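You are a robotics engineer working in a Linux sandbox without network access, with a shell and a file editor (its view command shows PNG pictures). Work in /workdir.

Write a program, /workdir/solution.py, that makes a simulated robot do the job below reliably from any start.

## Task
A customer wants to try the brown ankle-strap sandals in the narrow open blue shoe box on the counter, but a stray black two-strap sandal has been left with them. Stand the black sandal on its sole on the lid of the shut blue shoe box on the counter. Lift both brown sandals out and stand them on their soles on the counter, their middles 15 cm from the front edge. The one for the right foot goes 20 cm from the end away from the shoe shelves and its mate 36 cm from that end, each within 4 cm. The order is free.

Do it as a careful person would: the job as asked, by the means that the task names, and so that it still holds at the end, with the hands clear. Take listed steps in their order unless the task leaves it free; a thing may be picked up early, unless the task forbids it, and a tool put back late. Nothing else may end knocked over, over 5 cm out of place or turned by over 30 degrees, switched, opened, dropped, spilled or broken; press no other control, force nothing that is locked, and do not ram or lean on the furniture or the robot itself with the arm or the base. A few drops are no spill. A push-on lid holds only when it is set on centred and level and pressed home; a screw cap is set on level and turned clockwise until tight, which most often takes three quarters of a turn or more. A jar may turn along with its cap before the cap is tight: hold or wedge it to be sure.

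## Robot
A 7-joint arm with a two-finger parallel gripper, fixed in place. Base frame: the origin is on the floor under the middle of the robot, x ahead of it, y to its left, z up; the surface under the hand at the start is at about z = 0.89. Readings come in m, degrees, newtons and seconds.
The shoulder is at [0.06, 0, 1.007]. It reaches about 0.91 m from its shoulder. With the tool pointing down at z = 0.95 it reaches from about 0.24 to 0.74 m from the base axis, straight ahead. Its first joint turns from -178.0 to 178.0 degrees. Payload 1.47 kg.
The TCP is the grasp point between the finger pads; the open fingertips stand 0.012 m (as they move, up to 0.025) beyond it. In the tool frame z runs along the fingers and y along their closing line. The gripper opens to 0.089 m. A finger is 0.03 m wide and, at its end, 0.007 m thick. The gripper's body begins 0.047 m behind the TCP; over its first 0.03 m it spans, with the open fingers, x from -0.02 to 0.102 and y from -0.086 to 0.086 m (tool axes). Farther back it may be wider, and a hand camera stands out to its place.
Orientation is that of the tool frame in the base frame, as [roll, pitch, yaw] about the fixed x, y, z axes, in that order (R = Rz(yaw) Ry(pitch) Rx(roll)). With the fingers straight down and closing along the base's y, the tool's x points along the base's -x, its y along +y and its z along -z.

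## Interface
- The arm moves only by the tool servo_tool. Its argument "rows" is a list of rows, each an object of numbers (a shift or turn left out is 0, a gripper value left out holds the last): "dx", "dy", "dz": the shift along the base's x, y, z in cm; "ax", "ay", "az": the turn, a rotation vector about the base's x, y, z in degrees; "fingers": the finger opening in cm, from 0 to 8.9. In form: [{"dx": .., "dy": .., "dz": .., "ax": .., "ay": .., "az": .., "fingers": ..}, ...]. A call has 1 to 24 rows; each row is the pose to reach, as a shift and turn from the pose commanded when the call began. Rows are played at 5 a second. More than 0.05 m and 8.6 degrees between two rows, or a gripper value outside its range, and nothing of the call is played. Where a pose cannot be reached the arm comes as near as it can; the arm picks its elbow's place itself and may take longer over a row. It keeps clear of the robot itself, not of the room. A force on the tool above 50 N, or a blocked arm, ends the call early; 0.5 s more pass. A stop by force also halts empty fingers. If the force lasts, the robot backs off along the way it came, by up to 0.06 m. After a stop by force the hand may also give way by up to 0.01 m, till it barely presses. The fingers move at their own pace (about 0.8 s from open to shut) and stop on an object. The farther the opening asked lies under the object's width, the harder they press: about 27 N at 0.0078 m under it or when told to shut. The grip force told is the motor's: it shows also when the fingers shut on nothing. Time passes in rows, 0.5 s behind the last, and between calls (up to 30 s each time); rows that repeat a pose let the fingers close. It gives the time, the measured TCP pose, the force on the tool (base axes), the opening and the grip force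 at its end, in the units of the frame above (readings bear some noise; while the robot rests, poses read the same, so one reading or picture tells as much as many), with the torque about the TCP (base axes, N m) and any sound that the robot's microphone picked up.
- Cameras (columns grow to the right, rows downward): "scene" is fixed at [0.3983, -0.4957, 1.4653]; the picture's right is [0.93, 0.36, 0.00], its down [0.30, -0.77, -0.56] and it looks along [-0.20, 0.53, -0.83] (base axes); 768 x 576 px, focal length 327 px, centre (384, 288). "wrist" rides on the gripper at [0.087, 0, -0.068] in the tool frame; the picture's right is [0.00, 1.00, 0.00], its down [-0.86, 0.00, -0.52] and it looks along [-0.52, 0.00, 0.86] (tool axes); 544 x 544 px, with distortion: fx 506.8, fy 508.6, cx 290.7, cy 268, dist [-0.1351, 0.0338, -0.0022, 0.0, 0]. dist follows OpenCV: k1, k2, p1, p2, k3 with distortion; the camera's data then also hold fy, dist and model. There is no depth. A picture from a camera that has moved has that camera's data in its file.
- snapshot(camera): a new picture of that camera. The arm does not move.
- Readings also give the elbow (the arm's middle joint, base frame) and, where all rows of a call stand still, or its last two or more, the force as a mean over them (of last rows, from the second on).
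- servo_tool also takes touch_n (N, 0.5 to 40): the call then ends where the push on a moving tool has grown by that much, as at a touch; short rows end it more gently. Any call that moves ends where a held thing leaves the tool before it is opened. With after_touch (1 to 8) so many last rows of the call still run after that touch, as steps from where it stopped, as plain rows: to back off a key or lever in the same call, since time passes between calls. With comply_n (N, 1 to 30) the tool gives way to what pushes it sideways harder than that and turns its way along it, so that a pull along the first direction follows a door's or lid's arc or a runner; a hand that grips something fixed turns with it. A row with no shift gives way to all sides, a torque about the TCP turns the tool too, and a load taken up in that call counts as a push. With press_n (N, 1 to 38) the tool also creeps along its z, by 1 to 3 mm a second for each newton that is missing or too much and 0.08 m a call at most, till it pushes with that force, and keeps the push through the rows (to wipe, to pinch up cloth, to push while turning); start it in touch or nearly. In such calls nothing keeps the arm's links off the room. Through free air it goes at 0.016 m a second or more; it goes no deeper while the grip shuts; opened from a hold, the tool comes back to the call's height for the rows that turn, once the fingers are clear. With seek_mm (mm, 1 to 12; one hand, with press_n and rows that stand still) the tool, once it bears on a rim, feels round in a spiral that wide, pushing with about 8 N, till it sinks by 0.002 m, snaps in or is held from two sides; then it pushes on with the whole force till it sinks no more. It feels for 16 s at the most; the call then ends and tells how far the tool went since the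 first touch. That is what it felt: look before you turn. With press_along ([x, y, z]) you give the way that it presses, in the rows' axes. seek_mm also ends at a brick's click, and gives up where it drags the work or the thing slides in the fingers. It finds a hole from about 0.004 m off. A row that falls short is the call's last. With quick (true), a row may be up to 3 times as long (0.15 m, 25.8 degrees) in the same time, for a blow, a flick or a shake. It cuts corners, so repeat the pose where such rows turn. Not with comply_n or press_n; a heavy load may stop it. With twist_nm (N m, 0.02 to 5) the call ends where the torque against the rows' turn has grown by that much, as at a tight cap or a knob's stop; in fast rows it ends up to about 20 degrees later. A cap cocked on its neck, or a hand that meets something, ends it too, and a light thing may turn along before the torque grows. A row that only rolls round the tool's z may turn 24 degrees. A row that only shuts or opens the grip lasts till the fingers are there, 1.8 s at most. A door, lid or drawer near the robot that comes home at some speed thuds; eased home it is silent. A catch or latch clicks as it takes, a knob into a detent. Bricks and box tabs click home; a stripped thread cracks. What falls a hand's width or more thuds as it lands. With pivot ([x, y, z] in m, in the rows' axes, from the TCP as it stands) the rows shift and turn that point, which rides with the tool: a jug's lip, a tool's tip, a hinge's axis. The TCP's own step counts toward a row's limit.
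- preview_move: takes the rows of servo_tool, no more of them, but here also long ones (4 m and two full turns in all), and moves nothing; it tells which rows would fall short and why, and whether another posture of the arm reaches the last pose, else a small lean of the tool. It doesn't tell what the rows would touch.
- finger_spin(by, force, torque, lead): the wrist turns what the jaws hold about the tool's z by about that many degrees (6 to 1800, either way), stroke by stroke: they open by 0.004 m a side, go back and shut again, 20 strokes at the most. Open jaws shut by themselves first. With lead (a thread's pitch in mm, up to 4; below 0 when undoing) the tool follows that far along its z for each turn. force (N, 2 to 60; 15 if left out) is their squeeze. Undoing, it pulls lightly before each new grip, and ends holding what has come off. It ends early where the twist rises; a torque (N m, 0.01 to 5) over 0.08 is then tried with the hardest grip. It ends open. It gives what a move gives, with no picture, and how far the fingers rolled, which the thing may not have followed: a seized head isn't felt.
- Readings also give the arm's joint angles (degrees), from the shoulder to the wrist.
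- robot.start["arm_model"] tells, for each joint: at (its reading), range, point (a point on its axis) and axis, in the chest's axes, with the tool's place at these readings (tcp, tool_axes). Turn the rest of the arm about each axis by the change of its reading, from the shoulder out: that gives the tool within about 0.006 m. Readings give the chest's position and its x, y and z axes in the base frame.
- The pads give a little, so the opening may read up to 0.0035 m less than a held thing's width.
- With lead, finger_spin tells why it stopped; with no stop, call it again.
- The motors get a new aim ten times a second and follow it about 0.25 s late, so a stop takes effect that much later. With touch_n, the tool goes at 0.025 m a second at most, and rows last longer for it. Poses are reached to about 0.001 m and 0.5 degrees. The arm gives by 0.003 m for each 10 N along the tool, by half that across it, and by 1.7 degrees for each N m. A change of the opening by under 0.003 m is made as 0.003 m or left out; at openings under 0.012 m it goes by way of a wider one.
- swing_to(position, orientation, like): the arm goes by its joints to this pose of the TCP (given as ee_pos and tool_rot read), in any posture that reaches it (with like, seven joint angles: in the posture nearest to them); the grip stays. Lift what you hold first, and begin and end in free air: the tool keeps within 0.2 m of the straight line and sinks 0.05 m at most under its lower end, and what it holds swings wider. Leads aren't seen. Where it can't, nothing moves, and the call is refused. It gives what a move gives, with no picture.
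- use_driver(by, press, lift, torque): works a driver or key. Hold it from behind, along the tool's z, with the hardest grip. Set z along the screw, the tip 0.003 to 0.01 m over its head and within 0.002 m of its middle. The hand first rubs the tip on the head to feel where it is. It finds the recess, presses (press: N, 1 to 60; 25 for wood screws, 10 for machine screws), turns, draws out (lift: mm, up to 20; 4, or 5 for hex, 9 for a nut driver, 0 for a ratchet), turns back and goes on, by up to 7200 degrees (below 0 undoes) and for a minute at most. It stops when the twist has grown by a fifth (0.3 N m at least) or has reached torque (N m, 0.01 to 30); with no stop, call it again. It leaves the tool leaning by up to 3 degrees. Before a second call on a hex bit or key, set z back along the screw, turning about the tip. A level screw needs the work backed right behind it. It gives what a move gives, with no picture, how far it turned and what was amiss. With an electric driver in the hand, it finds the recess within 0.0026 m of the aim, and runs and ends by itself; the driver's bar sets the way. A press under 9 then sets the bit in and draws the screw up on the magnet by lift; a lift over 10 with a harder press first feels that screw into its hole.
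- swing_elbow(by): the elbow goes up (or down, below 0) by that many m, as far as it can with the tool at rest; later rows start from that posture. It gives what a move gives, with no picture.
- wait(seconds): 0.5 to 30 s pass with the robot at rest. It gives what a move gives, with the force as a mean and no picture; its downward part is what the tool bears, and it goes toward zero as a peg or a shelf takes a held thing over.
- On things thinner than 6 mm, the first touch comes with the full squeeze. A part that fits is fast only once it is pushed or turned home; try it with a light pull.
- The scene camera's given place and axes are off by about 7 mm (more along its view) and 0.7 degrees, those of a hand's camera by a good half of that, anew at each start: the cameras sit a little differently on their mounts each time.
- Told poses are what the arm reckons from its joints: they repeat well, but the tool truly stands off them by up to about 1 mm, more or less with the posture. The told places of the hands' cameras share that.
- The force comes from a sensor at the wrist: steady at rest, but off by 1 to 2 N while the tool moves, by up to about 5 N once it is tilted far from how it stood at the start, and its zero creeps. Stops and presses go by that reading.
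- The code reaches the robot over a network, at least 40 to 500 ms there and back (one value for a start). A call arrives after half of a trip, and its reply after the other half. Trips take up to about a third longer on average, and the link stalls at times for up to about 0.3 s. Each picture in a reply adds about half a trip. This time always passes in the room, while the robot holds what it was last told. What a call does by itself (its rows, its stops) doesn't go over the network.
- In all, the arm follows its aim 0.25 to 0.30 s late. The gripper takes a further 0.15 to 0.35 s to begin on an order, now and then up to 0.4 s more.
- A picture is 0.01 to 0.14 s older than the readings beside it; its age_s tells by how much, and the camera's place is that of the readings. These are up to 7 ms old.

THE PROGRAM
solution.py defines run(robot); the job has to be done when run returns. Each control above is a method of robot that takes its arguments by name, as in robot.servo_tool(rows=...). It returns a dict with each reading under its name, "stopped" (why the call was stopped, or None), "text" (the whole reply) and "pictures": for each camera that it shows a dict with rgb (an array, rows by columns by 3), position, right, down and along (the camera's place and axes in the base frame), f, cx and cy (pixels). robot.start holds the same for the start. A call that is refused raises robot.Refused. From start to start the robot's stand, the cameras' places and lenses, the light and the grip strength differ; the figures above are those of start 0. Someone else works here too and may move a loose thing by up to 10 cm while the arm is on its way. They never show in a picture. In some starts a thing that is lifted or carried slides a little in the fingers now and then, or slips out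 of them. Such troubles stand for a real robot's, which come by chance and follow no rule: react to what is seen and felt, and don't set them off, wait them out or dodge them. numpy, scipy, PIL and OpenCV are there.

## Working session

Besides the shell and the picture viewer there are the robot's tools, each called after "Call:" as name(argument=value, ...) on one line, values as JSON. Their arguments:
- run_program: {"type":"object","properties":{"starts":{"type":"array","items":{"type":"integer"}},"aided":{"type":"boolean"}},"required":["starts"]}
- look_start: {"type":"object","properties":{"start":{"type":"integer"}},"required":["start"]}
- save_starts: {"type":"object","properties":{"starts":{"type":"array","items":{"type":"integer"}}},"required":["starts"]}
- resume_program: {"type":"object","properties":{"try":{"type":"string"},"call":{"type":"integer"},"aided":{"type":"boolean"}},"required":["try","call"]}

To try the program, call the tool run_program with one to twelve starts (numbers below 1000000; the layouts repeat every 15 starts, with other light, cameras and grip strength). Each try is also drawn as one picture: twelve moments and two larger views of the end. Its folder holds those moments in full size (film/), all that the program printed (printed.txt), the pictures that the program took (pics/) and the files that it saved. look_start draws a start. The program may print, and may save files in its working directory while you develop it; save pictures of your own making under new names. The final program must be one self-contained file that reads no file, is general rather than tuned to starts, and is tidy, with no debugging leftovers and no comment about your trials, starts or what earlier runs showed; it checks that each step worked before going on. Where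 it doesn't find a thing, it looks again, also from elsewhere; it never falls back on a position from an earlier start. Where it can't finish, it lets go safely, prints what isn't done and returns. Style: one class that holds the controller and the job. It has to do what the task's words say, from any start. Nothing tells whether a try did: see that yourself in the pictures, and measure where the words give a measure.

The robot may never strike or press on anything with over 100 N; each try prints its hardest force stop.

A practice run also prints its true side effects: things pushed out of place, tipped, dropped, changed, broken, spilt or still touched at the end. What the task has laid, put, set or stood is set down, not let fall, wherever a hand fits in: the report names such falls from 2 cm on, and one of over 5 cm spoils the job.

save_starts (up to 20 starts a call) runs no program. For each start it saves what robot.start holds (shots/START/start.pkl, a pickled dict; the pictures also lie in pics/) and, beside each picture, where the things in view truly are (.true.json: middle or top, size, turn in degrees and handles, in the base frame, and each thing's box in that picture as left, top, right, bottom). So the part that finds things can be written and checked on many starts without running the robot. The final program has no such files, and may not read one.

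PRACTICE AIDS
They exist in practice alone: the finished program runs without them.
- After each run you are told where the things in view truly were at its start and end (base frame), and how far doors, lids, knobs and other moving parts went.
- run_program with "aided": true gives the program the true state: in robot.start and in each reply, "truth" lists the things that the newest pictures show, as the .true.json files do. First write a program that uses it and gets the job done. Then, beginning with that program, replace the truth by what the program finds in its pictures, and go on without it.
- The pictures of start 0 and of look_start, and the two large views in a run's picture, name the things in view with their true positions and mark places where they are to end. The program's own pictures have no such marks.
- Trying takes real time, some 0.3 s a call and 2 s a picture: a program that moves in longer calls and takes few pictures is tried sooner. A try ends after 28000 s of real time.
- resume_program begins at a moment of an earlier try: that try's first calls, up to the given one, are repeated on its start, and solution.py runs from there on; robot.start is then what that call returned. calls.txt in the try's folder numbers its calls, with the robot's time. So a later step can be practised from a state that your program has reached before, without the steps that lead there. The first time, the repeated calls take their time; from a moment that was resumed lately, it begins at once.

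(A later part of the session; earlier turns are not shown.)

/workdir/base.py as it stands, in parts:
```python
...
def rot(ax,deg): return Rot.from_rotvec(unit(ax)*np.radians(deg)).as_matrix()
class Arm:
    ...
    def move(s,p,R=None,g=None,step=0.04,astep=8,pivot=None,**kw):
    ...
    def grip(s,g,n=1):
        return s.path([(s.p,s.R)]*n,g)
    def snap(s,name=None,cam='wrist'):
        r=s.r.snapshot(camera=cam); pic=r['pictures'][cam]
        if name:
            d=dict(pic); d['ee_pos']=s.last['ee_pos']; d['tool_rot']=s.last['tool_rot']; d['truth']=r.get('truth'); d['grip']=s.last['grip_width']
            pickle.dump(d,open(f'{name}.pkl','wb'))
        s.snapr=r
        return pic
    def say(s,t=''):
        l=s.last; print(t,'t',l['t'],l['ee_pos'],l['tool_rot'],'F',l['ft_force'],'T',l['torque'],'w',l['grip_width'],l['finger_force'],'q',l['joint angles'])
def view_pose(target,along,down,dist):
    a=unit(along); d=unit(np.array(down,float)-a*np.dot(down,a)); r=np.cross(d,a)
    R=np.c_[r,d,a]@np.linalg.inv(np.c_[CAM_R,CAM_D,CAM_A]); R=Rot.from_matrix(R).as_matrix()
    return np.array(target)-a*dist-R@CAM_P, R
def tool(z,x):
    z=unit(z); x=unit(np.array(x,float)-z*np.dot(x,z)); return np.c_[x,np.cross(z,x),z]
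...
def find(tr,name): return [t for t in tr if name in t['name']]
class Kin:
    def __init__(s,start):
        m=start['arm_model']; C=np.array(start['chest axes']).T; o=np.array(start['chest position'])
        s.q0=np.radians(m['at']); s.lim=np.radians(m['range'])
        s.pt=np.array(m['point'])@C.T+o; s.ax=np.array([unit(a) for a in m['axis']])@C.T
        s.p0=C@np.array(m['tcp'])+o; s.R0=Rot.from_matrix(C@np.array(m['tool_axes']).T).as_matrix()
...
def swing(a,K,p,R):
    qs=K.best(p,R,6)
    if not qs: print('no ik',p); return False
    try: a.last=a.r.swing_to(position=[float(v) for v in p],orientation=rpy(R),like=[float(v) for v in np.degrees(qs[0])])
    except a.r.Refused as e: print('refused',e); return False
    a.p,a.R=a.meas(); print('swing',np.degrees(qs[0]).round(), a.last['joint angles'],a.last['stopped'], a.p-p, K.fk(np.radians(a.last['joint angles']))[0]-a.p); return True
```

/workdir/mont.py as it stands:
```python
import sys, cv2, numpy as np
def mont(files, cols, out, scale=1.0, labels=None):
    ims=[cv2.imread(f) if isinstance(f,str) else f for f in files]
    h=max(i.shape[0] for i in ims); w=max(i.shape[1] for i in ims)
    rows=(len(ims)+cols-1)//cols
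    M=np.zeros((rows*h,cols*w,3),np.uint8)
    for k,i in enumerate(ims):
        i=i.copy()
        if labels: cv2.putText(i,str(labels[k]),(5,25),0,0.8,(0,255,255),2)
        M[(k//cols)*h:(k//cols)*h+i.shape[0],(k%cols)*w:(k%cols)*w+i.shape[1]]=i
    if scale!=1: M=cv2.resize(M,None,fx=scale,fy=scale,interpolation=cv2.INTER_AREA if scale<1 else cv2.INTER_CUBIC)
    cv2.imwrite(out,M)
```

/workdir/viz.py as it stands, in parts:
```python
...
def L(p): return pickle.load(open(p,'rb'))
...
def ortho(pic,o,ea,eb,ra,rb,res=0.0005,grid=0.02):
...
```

View /workdir/v/a.png

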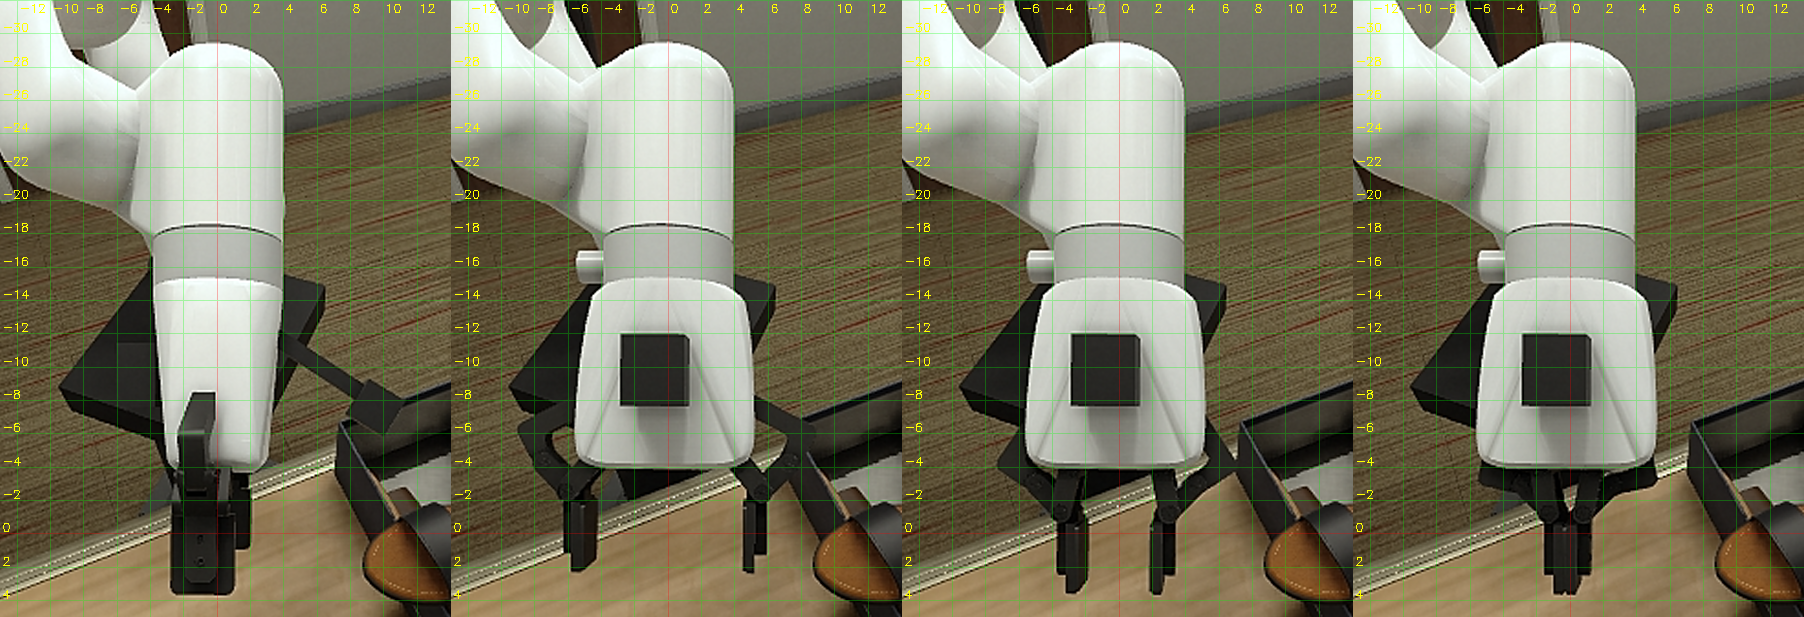

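View /workdir/v/b.png

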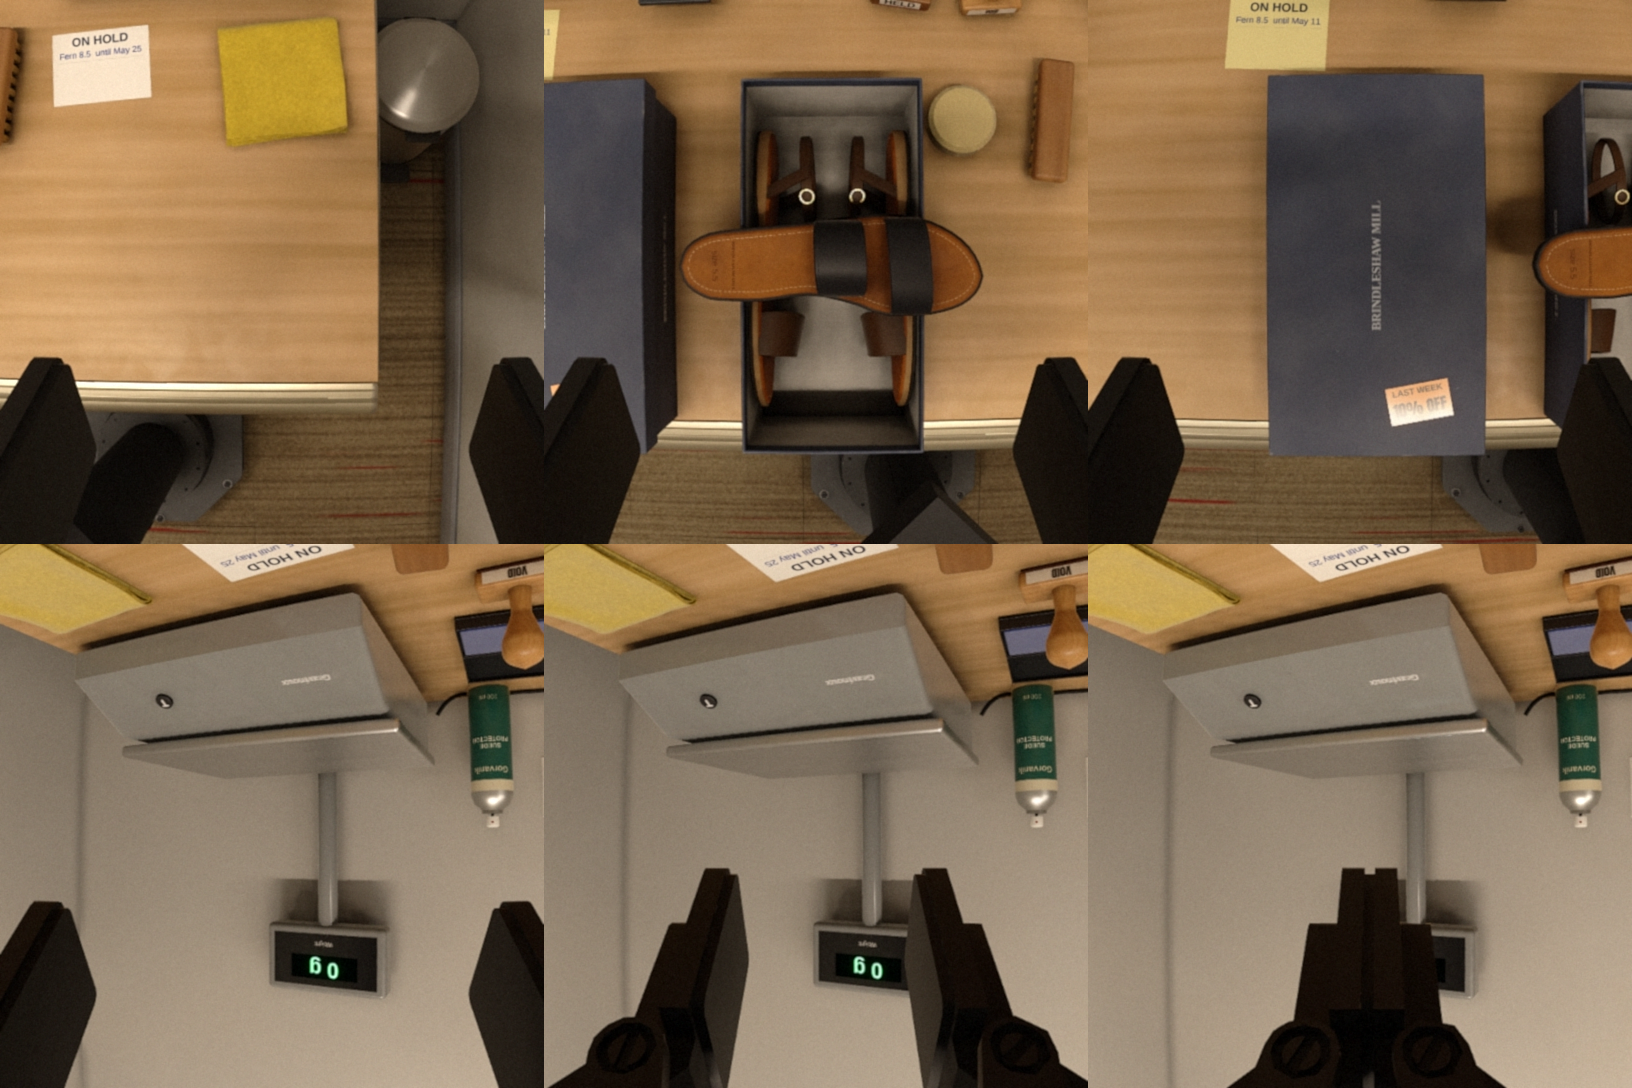

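```bash
cd /workdir; cat > e3.py <<'E'
def tr_print(a,name='sandal'):
    for t in a.snapr.get('truth') or []:
        if name in t['name']: print('   T',t['name'],t['centre'],t['size'],t['yaw'],t['tilt'],t['foot_top_z'])
def run(robot):
    a=Arm(robot); K=Kin(robot.start)
    tr=robot.start['truth']
    c=np.array(find(tr,'black two')[0]['centre']); O=c-0.61*U-0.19*V; O[2]=0.89
    W=lambda u,v,h:O+u*U+v*V+h*Z
    swing(a,K,*view_pose(c,-Z,-V,0.30)); a.snap('k0')
    a.move(*view_pose(c,-Z+0.9*V,-V,0.28)); a.snap('k1')
    a.move(*view_pose(c,-Z-0.6*V,-V,0.28)); a.snap('k2')
    a.move(*view_pose(c,-Z+0.7*U,-V,0.28)); a.snap('k3')
    a.move(*view_pose(c,-Z-0.7*U,-V,0.28)); a.snap('k4')
    R=tool(-Z,-U)
    g=W(0.605,0.192,0.1+0.024)
    swing(a,K,g+0.1*Z,R); a.snap('k5')
    a.move(g,step=0.02); robot.wait(seconds=0.5); a.say('down'); a.snap('k6')
    a.grip(0); a.say('shut'); a.snap('k7'); tr_print(a)
    a.move(g+0.05*Z,step=0.02); a.last=robot.wait(seconds=1); a.say('up'); a.snap('k8'); tr_print(a)
    R2=rot(Z,90)@R
    p=W(0.849,0.19,0.098+0.024)
    a.move(p+0.04*Z,R2); a.say('over'); a.snap('k9'); tr_print(a)
    a.move(p-0.01*Z,step=0.004,touch_n=4); a.say('touch'); a.grip(0.089); a.move(a.p+0.1*Z); a.snap('k10'); tr_print(a)
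    c=W(.61,.19,0.05)
    swing(a,K,*view_pose(c,-Z,-V,0.34)); a.snap('b0'); tr_print(a)
    a.move(*view_pose(c,-Z+0.6*V,-V,0.3)); a.snap('b1')
    a.move(*view_pose(c,-Z-0.6*V,-V,0.3)); a.snap('b2')
    a.move(*view_pose(c,-Z+0.6*U,-V,0.3)); a.snap('b3')
    a.move(*view_pose(c,-Z-0.6*U,-V,0.3)); a.snap('b4')
E
cat base.py e3.py > solution.py
```

```text
(no output)
```

Call:
run_program(starts=[0], aided=true)

```text
start 0: the program ran to its end; ended at 58 s after 36 calls; force stops 0; side effects: none; picture: runs/004_start0/film.png
truly, at the start (base frame, m): black two-strap sandal middle [0.474, -0.247, 1.016], turned -135.0 degrees; 168 by 300 mm shoe box lid middle [0.643, -0.078, 0.974], turned -135.0 degrees; walnut ankle-strap sandal middle [0.445, -0.277, 0.931], turned 135.0 degrees; stock counter top [0.898, -0.106, 0.89], turned -135.0 degrees; walnut ankle-strap sandal middle [0.504, -0.219, 0.931], turned 135.0 degrees; harbour sandal box middle [0.474, -0.247, 0.94], turned -135.0 degrees; crepe suede brush middle [0.421, -0.498, 0.905], turned -51.0 degrees; foam applicator middle [0.484, -0.435, 0.903]
truly, at the end (base frame, m): black two-strap sandal middle [0.638, -0.079, 1.014], turned -42.0 degrees; 168 by 300 mm shoe box lid middle [0.643, -0.078, 0.974], turned -135.0 degrees; walnut ankle-strap sandal middle [0.445, -0.277, 0.931], turned 135.0 degrees; stock counter top [0.898, -0.106, 0.89], turned -135.0 degrees; walnut ankle-strap sandal middle [0.504, -0.219, 0.931], turned 135.0 degrees; harbour sandal box middle [0.474, -0.247, 0.94], turned -135.0 degrees; fern sandal box middle [0.643, -0.078, 0.938], turned -135.0 degrees; foam applicator middle [0.484, -0.435, 0.903]; barcode scanner middle [0.716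, -0.461, 0.972], turned -135.0 degrees; printer power switch middle [0.813, -0.375, 0.966], turned to 12.0 degrees (shut -12.0, open 12.0); crepe suede brush middle [0.421, -0.498, 0.905], turned -51.0 degrees; expired hold card middle [0.88, -0.173, 0.89], turned -138.0 degrees; VOID stamp middle [0.552, -0.551, 0.929], turned -130.0 degrees
truly, parts that move: scanner trigger slides from 0 (shut) to 5 (open) mm: -0 at the start, -0 to -0 on the way, -0 at the end; printer power switch turns from -12 (shut) to 12 (open) degrees: 12 at the start, 12 to 12 on the way, 12 at the end; print key slides from 0 (shut) to 3 (open) mm: -0 at the start, -0 to -0 on the way, -0 at the end
strap sandal [0.474, -0.246, 1.064] [0.235, 0.079, 0.051] -135.0 0 [1.039, 1.09]
   T walnut ankle-strap sandal [0.445, -0.277, 0.931] [0.251, 0.082, 0.052] 135.0 88 [0.878, 0.985]
   T walnut ankle-strap sandal [0.504, -0.219, 0.931] [0.251, 0.082, 0.052] 135.0 88 [0.878, 0.985]
   T harbour sandal box [0.474, -0.247, 0.94] [0.146, 0.3, 0.1] -135.0 0 [0.89, 0.99]
   T fern sandal box [0.643, -0.078, 0.938] [0.168, 0.3, 0.096] -135.0 0 [0.89, 0.986]
over t 35.4 [0.6431, -0.078, 1.0527] [-179.9, 0.1, -45.3] F [0.0, 0.3, -1.4] T [-0.04, -0.01, -0.01] w 0.0602 22.7 q [-14.3, 23.5, 9.2, 72.2, -3.5, 84.6, 39.8]
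   T black two-strap sandal [0.638, -0.079, 1.051] [0.235, 0.079, 0.051] -42.0 1 [1.024, 1.078]
   T walnut ankle-strap sandal [0.445, -0.277, 0.931] [0.251, 0.082, 0.052] 135.0 88 [0.878, 0.985]
   T walnut ankle-strap sandal [0.504, -0.219, 0.931] [0.251, 0.082, 0.052] 135.0 88 [0.878, 0.985]
   T fern sandal box [0.643, -0.078, 0.938] [0.168, 0.3, 0.096] -135.0 0 [0.89, 0.986]
   T harbour sandal box [0.474, -0.247, 0.94] [0.146, 0.3, 0.1] -135.0 0 [0.89, 0.99]
  STOP stopped in row 12: the force on the tool changed by as much as was asked; the commanded pose now lies on the row's line, as far along as the tool got err 0.0123 0.2 []
touch t 39.2 [0.6427, -0.0783, 1.0143] [179.9, 0.1, -45.2] F [-0.2, 0.2, 0.1] T [-0.06, -0.02, 0.02] w 0.0602 22.5 q [-14.5, 22.9, 8.9, 79.4, -3.6, 78.1, 39.7]
   T black two-strap sandal [0.638, -0.079, 1.014] [0.235, 0.079, 0.051] -42.0 0 [0.988, 1.04]
   T walnut ankle-strap sandal [0.445, -0.277, 0.931] [0.251, 0.082, 0.052] 135.0 88 [0.878, 0.985]
   T walnut ankle-strap sandal [0.504, -0.219, 0.931] [0.251, 0.082, 0.052] 135.0 88 [0.878, 0.985]
   T fern sandal box [0.643, -0.078, 0.938] [0.168, 0.3, 0.096] -135.0 0 [0.89, 0.986]
   T harbour sandal box [0.474, -0.247, 0.94] [0.146, 0.3, 0.1] -135.0 0 [0.89, 0.99]
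swing [-29. -28.   3. 120. -10.  58.  22.] [-28.1, -27.9, 2.3, 120.6, -10.5, 57.7, 22.5] None [-0.0004  0.0001  0.0006] [ 0.0003 -0.0002  0.0007]
   T black two-strap sandal [0.638, -0.079, 1.014] [0.235, 0.079, 0.051] -42.0 0 [0.988, 1.04]
   T walnut ankle-strap sandal [0.445, -0.277, 0.931] [0.251, 0.082, 0.052] 135.0 88 [0.878, 0.985]
   T walnut ankle-strap sandal [0.504, -0.219, 0.931] [0.251, 0.082, 0.052] 135.0 88 [0.878, 0.985]
   T harbour sandal box [0.474, -0.247, 0.94] [0.146, 0.3, 0.1] -135.0 0 [0.89, 0.99]
   T fern sandal box [0.643, -0.078, 0.938] [0.168, 0.3, 0.096] -135.0 0 [0.89, 0.986]
```

```bash
cd /workdir; grep -E "^(down|shut|up)" runs/004_start0/printed.txt | cut -c1-130; python3 -c "
from viz import *
mont([L(f'runs/004_start0/{n}.pkl')['rgb'][...,::-1] for n in ['k0','k1','k5','k8','b0','b1','b2','b3','b4']],3,'v/b.png')
"
```

```text
down t 23.0 [0.4715, -0.252, 1.0146] [179.9, -0.1, -135.0] F [-0.1, -0.1, 0.2] T [0.02, -0.02, -0.01] w 0.089 0.1 q [-26.4, 1.1, -
shut t 27.6 [0.4715, -0.2519, 1.0154] [-179.8, -0.2, -134.7] F [0.2, -0.4, 2.4] T [-0.05, -0.07, 0.04] w 0.0608 25.3 q [-26.4, 0.8
up t 31.5 [0.4716, -0.2521, 1.0643] [-179.8, -0.2, -134.8] F [0.2, 0.1, -1.6] T [-0.02, 0.03, -0.01] w 0.0608 24.5 q [-26.2, 0.5, 
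```

View /workdir/v/b.png

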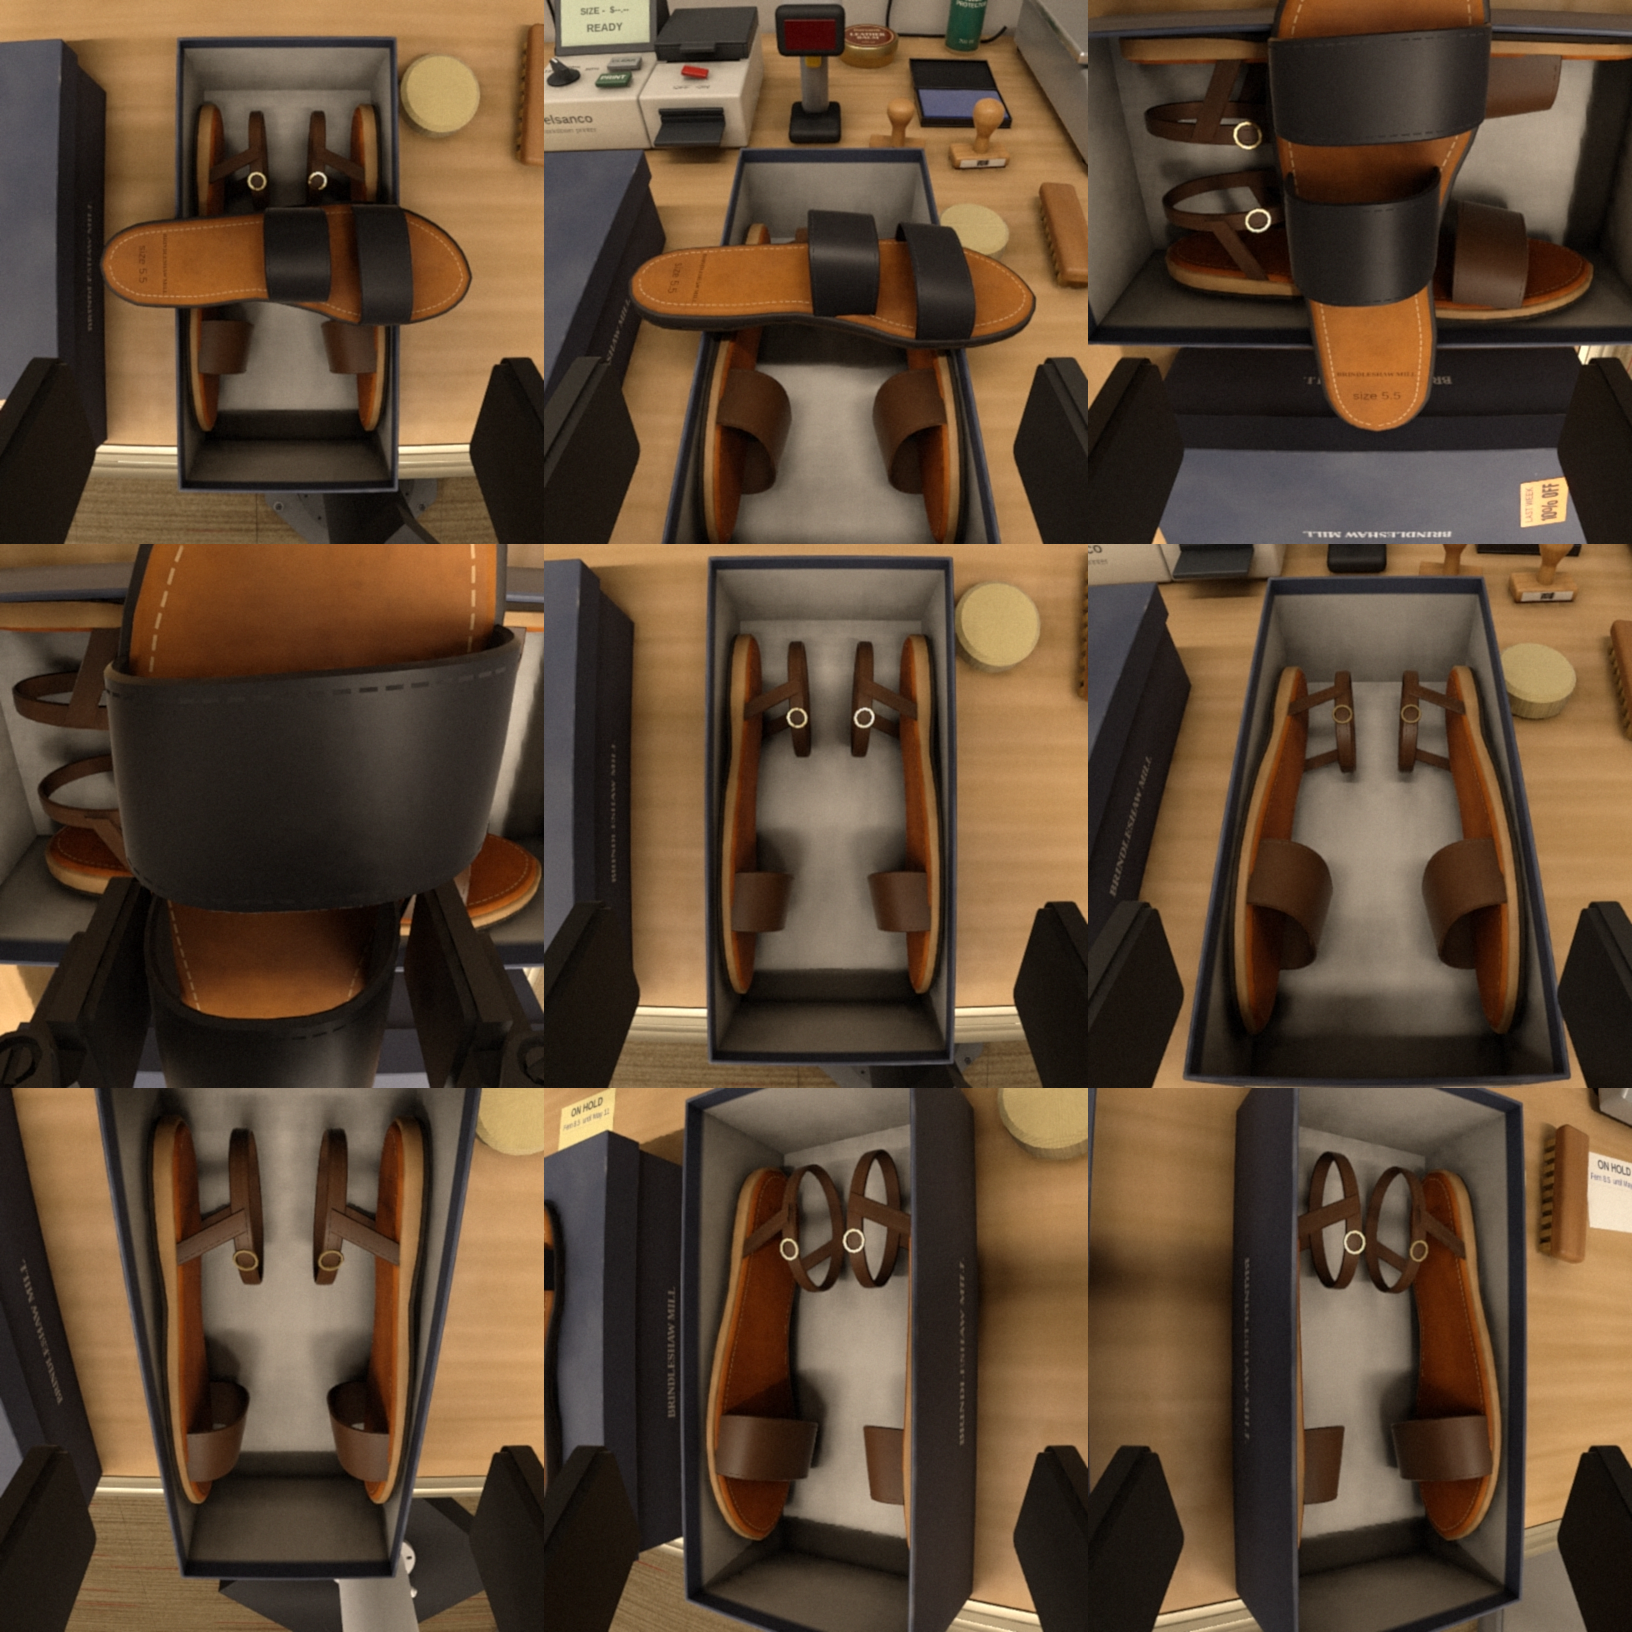

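```bash
cd /workdir; python3 -c "
from viz import *
O=np.array([-0.0917,-0.544,0.89]); W=lambda u,v,h:O+u*U+v*V+h*Z
pic=L('runs/004_start0/b0.pkl')
ims=[ortho(pic,W(.61,.19,h),-U,-V,(-.09,.09),(-.16,.16),0.00035,0.01) for h in (0.1,0.075,0.05)]
mont(ims,3,'v/a.png')
"
```

```text
(no output)
```

View /workdir/v/a.png

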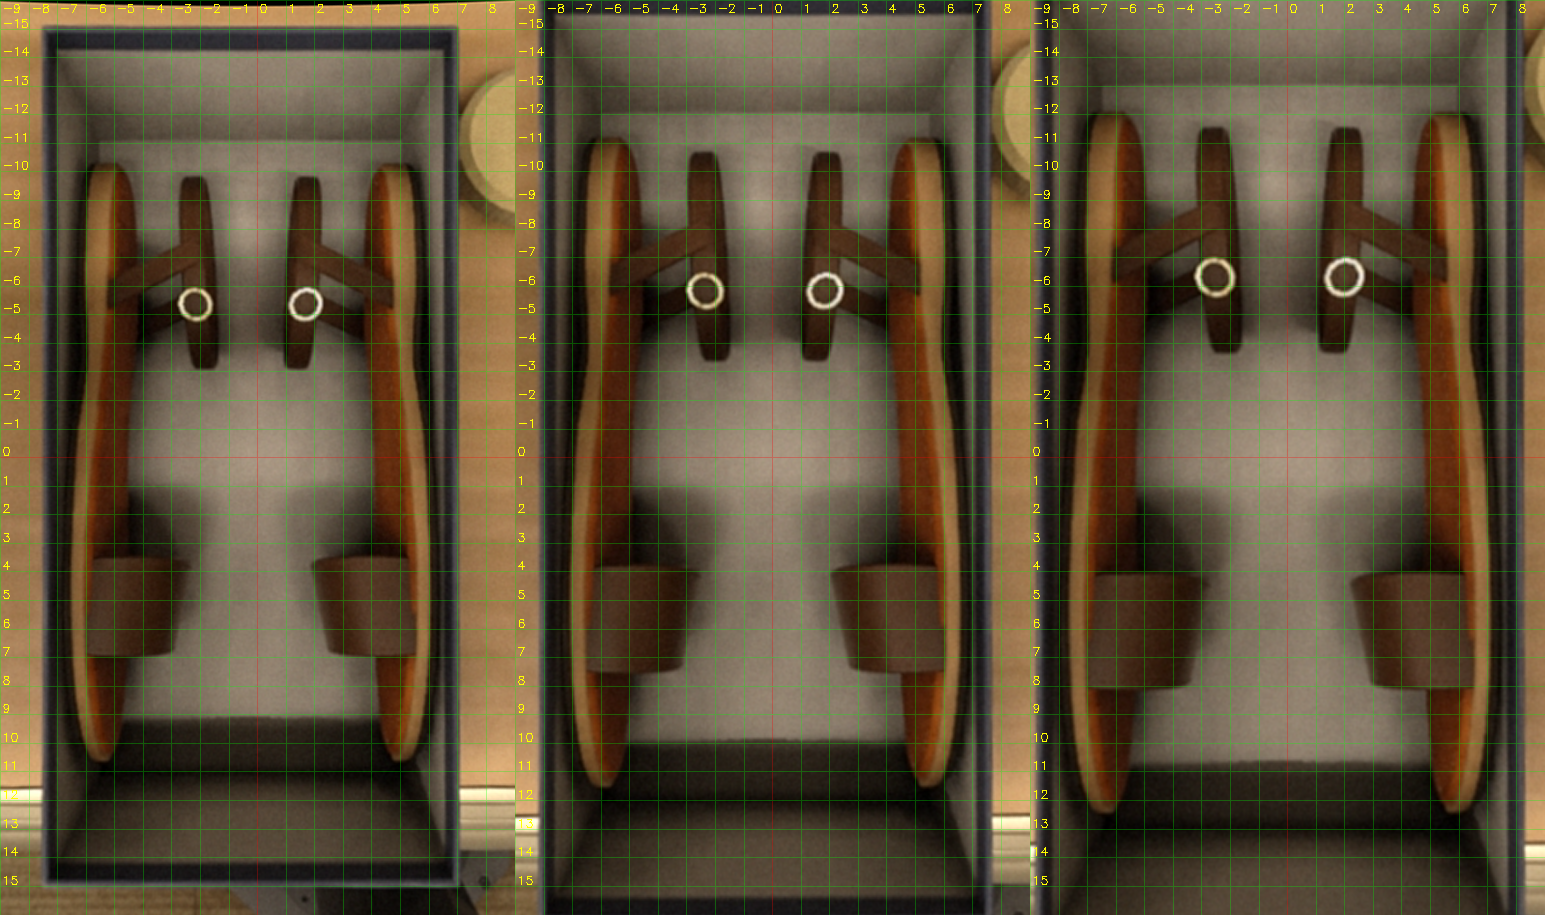

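```bash
cd /workdir; python3 - <<'E'
import pickle
d=pickle.load(open('shots/0/start.pkl','rb'))
open('base.py','a').write("START0="+repr({k:d[k] for k in ('arm_model','chest axes','chest position')})+"""
O0=np.array([-0.0917,-0.544,0.89])
def W(u,v,h): return O0+u*U+v*V+h*Z
def tr_print(a,name='sandal'):
    for t in a.snapr.get('truth') or []:
        if name in t['name'] and 'box' not in t['name']:
            c=np.array(t['centre'])-O0; print('   T',t['name'][:6],np.array([c@U,c@V,c[2]]),t['yaw'],t['tilt'])
""")
E
cat > e4.py <<'E'
def run(robot):
    a=Arm(robot); K=Kin(START0)
    for nm,sg,u0,ug,al,cs,hn,th in (('A',1,0.5425,0.36,18,1,0.033,8),('B',-1,0.6775,0.2,33,-1,0.036,12)):
        n=sg*U; r=np.radians(al)
        R=tool(-Z*np.cos(r)-n*np.sin(r),cs*(-Z*np.sin(r)+n*np.cos(r)))
        g=W(u0,0.19-0.0575,0.078)+n*hn
        swing(a,K,g-0.1*R[:,2],R); a.snap(nm+'0')
        a.grip(0.065)
        a.move(g,step=0.005,touch_n=4); a.say('down'); a.snap(nm+'1'); a.snap(nm+'1s','scene'); tr_print(a,'wal')
        a.grip(0); a.say('shut'); a.snap(nm+'2'); tr_print(a,'wal')
        a.move(g+0.12*Z,step=0.015); a.last=robot.wait(seconds=1); a.say('up'); a.snap(nm+'3'); tr_print(a,'wal')
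        Q=rot(np.cross(n,Z),88-th)
        p=W(ug,0.14-0.0575,0.04)-n*0.035
        a.move((a.p+p)/2+0.08*Z,None)
        a.move(p+0.05*Z,Q@R); a.say('over'); a.snap(nm+'4'); tr_print(a,'wal')
        a.move(p-0.02*Z,step=0.004,touch_n=4); a.say('touch'); a.snap(nm+'5'); a.snap(nm+'5s','scene'); tr_print(a,'wal')
        a.grip(0.065); a.snap(nm+'6'); tr_print(a,'wal')
        a.move(a.p-0.03*a.R[:,2]+0.03*Z); a.move(a.p+0.12*Z); a.snap(nm+'7'); tr_print(a,'wal')
        a.move(a.p+0.06*Z,tool(-Z,a.R[:,0]*[1,1,0]))
E
cat base.py e4.py > solution.py
```

```text
(no output)
```

Call:
resume_program(try="004_start0", call=35, aided=true)

```text
start 0: the program ran to its end; ended at 132 s after 46 calls; force stops 0; side effects: none; picture: runs/005_start0/film.png
truly, at the start (base frame, m): black two-strap sandal middle [0.474, -0.247, 1.016], turned -135.0 degrees; 168 by 300 mm shoe box lid middle [0.643, -0.078, 0.974], turned -135.0 degrees; walnut ankle-strap sandal middle [0.445, -0.277, 0.931], turned 135.0 degrees; stock counter top [0.898, -0.106, 0.89], turned -135.0 degrees; walnut ankle-strap sandal middle [0.504, -0.219, 0.931], turned 135.0 degrees; harbour sandal box middle [0.474, -0.247, 0.94], turned -135.0 degrees; crepe suede brush middle [0.421, -0.498, 0.905], turned -51.0 degrees; foam applicator middle [0.484, -0.435, 0.903]
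truly, at the end (base frame, m): black two-strap sandal middle [0.638, -0.079, 1.014], turned -42.0 degrees; 168 by 300 mm shoe box lid middle [0.643, -0.078, 0.974], turned -135.0 degrees; walnut ankle-strap sandal middle [0.26, -0.397, 0.916], turned 131.0 degrees; stock counter top [0.898, -0.106, 0.89], turned -135.0 degrees; walnut ankle-strap sandal middle [0.16, -0.495, 0.916], turned 140.0 degrees; crepe suede brush middle [0.421, -0.498, 0.905], turned -51.0 degrees; new hold card middle [0.364, -0.59, 0.89], turned -131.0 degrees; dust cloth middle [0.219, -0.707, 0.893], its own corners [[0.211, -0.622, 0.891], [0.207, -0.625, 0.893], [0.209, -0.627, 0.894], [0.215, -0.626, 0.896]], 27% lying open; foam applicator middle [0.484, -0.435, 0.903]
truly, parts that move: scanner trigger slides from 0 (shut) to 5 (open) mm: -0 at the start, -0 to -0 on the way, -0 at the end; printer power switch turns from -12 (shut) to 12 (open) degrees: 12 at the start, 12 to 12 on the way, 12 at the end; top care unit drawer slides from 0 (shut) to 465 (open) mm: 0 at the start, 0 to 0 on the way, 0 at the end
 30.3, -55.9, 100.6, 50.3, 122.1, -156.6]
   T walnut [0.3519 0.144  0.078 ] 131.0 1
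   T walnut [0.6489 0.1921 0.041 ] 134.0 88
  STOP stopped in row 15: the force on the tool changed by as much as was asked; the commanded pose now lies on the row's line, as far along as the tool got err 0.0189 0.4 []
touch t 85.9 [0.1957, -0.3725, 0.9289] [-179.4, -61.8, 44.6] F [-0.1, 0.0, -1.6] T [0.03, 0.12, -0.02] w 0.0317 25.5 q [-48.8, 35.0, -54.2, 103.3, 51.6, 118.2, -161.4]
   T walnut [0.3526 0.1447 0.027 ] 131.0 0
   T walnut [0.6489 0.1921 0.041 ] 134.0 88
   T walnut [0.3526 0.1447 0.026 ] 131.0 0
   T walnut [0.6489 0.1921 0.041 ] 134.0 88
   T walnut [0.3526 0.1447 0.026 ] 131.0 0
   T walnut [0.6489 0.1921 0.041 ] 134.0 88
swing [ -29.  -13.  -18.  122.   30.   74. -101.] [-27.8, -13.5, -18.9, 121.6, 29.7, 74.2, -100.4] None [-0.0001  0.0005  0.    ] [ 0.0003 -0.      0.0001]
down t 104.5 [0.4556, -0.1845, 0.9678] [179.9, -32.9, 45.2] F [-0.1, -0.6, 0.2] T [-0.01, 0.03, -0.01] w 0.0653 0.1 q [-23.5, -9.1, -15.3, 131.5, 36.1, 58.8, -103.4]
   T walnut [0.3526 0.1447 0.026 ] 131.0 0
   T walnut [0.6489 0.1921 0.042 ] 134.0 87
shut t 107.9 [0.4557, -0.1839, 0.9675] [-179.8, -32.9, 44.8] F [-0.8, -0.3, 0.4] T [0.06, 0.14, 0.03] w 0.0333 25.9 q [-23.5, -9.0, -15.2, 131.5, 36.1, 59.0, -103.1]
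   T walnut [0.3526 0.1447 0.026 ] 131.0 0
   T walnut [0.6553 0.1942 0.046 ] 137.0 89
up t 113.0 [0.4555, -0.1839, 1.0878] [-179.9, -32.9, 44.8] F [0.1, -0.1, -1.6] T [0.06, 0.12, 0.01] w 0.0326 22.7 q [-23.8, -14.0, -15.5, 117.4, 30.3, 74.5, -91.6]
   T walnut [0.3526 0.1447 0.026 ] 131.0 0
   T walnut [0.656  0.1935 0.166 ] 137.0 89
over t 118.6 [0.1329, -0.4364, 0.9798] [-179.8, 42.7, 45.2] F [0.4, 0.0, -2.1] T [0.08, 0.09, -0.02] w 0.0326 23.2 q [-46.0, -14.9, -17.2, 138.4, -57.2, 56.5, -74.4]
   T walnut [0.3526 0.1447 0.026 ] 131.0 0
   T walnut [0.2084 0.1447 0.069 ] 137.0 14
  STOP stopped in row 10: the force on the tool changed by as much as was asked; the commanded pose now lies on the row's line, as far along as the tool got err 0.0368 0.4 []
touch t 122.1 [0.1328, -0.4366, 0.9468] [179.9, 42.7, 45.1] F [0.0, -0.5, -1.5] T [0.15, 0.01, -0.03] w 0.0323 22.3 q [-46.4, -11.8, -18.0, 140.7, -60.2, 52.1, -69.8]
   T walnut [0.3526 0.1447 0.026 ] 131.0 0
   T walnut [0.2084 0.1447 0.036 ] 137.0 13
   T walnut [0.3526 0.1447 0.026 ] 131.0 0
   T walnut [0.2126 0.1433 0.026 ] 140.0 0
   T walnut [0.3526 0.1447 0.026 ] 131.0 0
   T walnut [0.2126 0.1433 0.026 ] 140.0 0
```

```bash
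cd /workdir; head -16 runs/005_start0/printed.txt | cut -c1-135; python3 -c "
from viz import *
ims=[L(f'runs/005_start0/{n}.pkl')['rgb'][...,::-1] for n in ['A1','A3','A5','A5s','B1','B3','B5','B5s']]
ims=[i[32:,:544] for i in ims]
mont(ims,4,'v/b.png',0.8)
"
```

```text
swing [-14.  -5.  -6. 107. -17.  86. -63.] [-17.4, -5.3, -2.7, 107.2, -16.5, 85.9, -62.8] None [0.0006 0.0005 0.0003] [-0.0003 -0.0003 
down t 67.7 [0.4079, -0.2309, 0.9674] [179.9, 17.9, 45.0] F [0.1, 0.1, 0.3] T [-0.01, -0.02, 0.01] w 0.0646 0.1 q [-19.3, -5.5, -5.4, 1
   T walnut [0.5683 0.1907 0.041 ] 135.0 88
   T walnut [0.651  0.1914 0.041 ] 135.0 88
shut t 71.1 [0.4081, -0.2305, 0.9675] [-179.9, 18.0, 45.3] F [-1.3, 1.4, 1.5] T [0.08, 0.15, 0.05] w 0.0333 24.4 q [-19.2, -5.3, -5.4, 
   T walnut [0.5662 0.1928 0.046 ] 133.0 88
   T walnut [0.6489 0.1921 0.041 ] 135.0 88
up t 76.2 [0.4085, -0.2305, 1.0876] [-180.0, 17.8, 45.2] F [0.2, 0.0, -1.7] T [0.1, 0.07, -0.01] w 0.0326 22.0 q [-18.4, -7.6, -5.0, 10
   T walnut [0.5669 0.1935 0.167 ] 134.0 87
   T walnut [0.6489 0.1921 0.041 ] 134.0 88
over t 81.5 [0.1957, -0.373, 0.979] [-179.4, -61.9, 44.7] F [0.0, 0.3, -2.7] T [0.11, 0.04, -0.01] w 0.0317 25.1 q [-48.1, 30.3, -55.9,
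   T walnut [0.3519 0.144  0.078 ] 131.0 1
   T walnut [0.6489 0.1921 0.041 ] 134.0 88
  STOP stopped in row 15: the force on the tool changed by as much as was asked; the commanded pose now lies on the row's line, as far 
touch t 85.9 [0.1957, -0.3725, 0.9289] [-179.4, -61.8, 44.6] F [-0.1, 0.0, -1.6] T [0.03, 0.12, -0.02] w 0.0317 25.5 q [-48.8, 35.0, -5
   T walnut [0.3526 0.1447 0.027 ] 131.0 0
```

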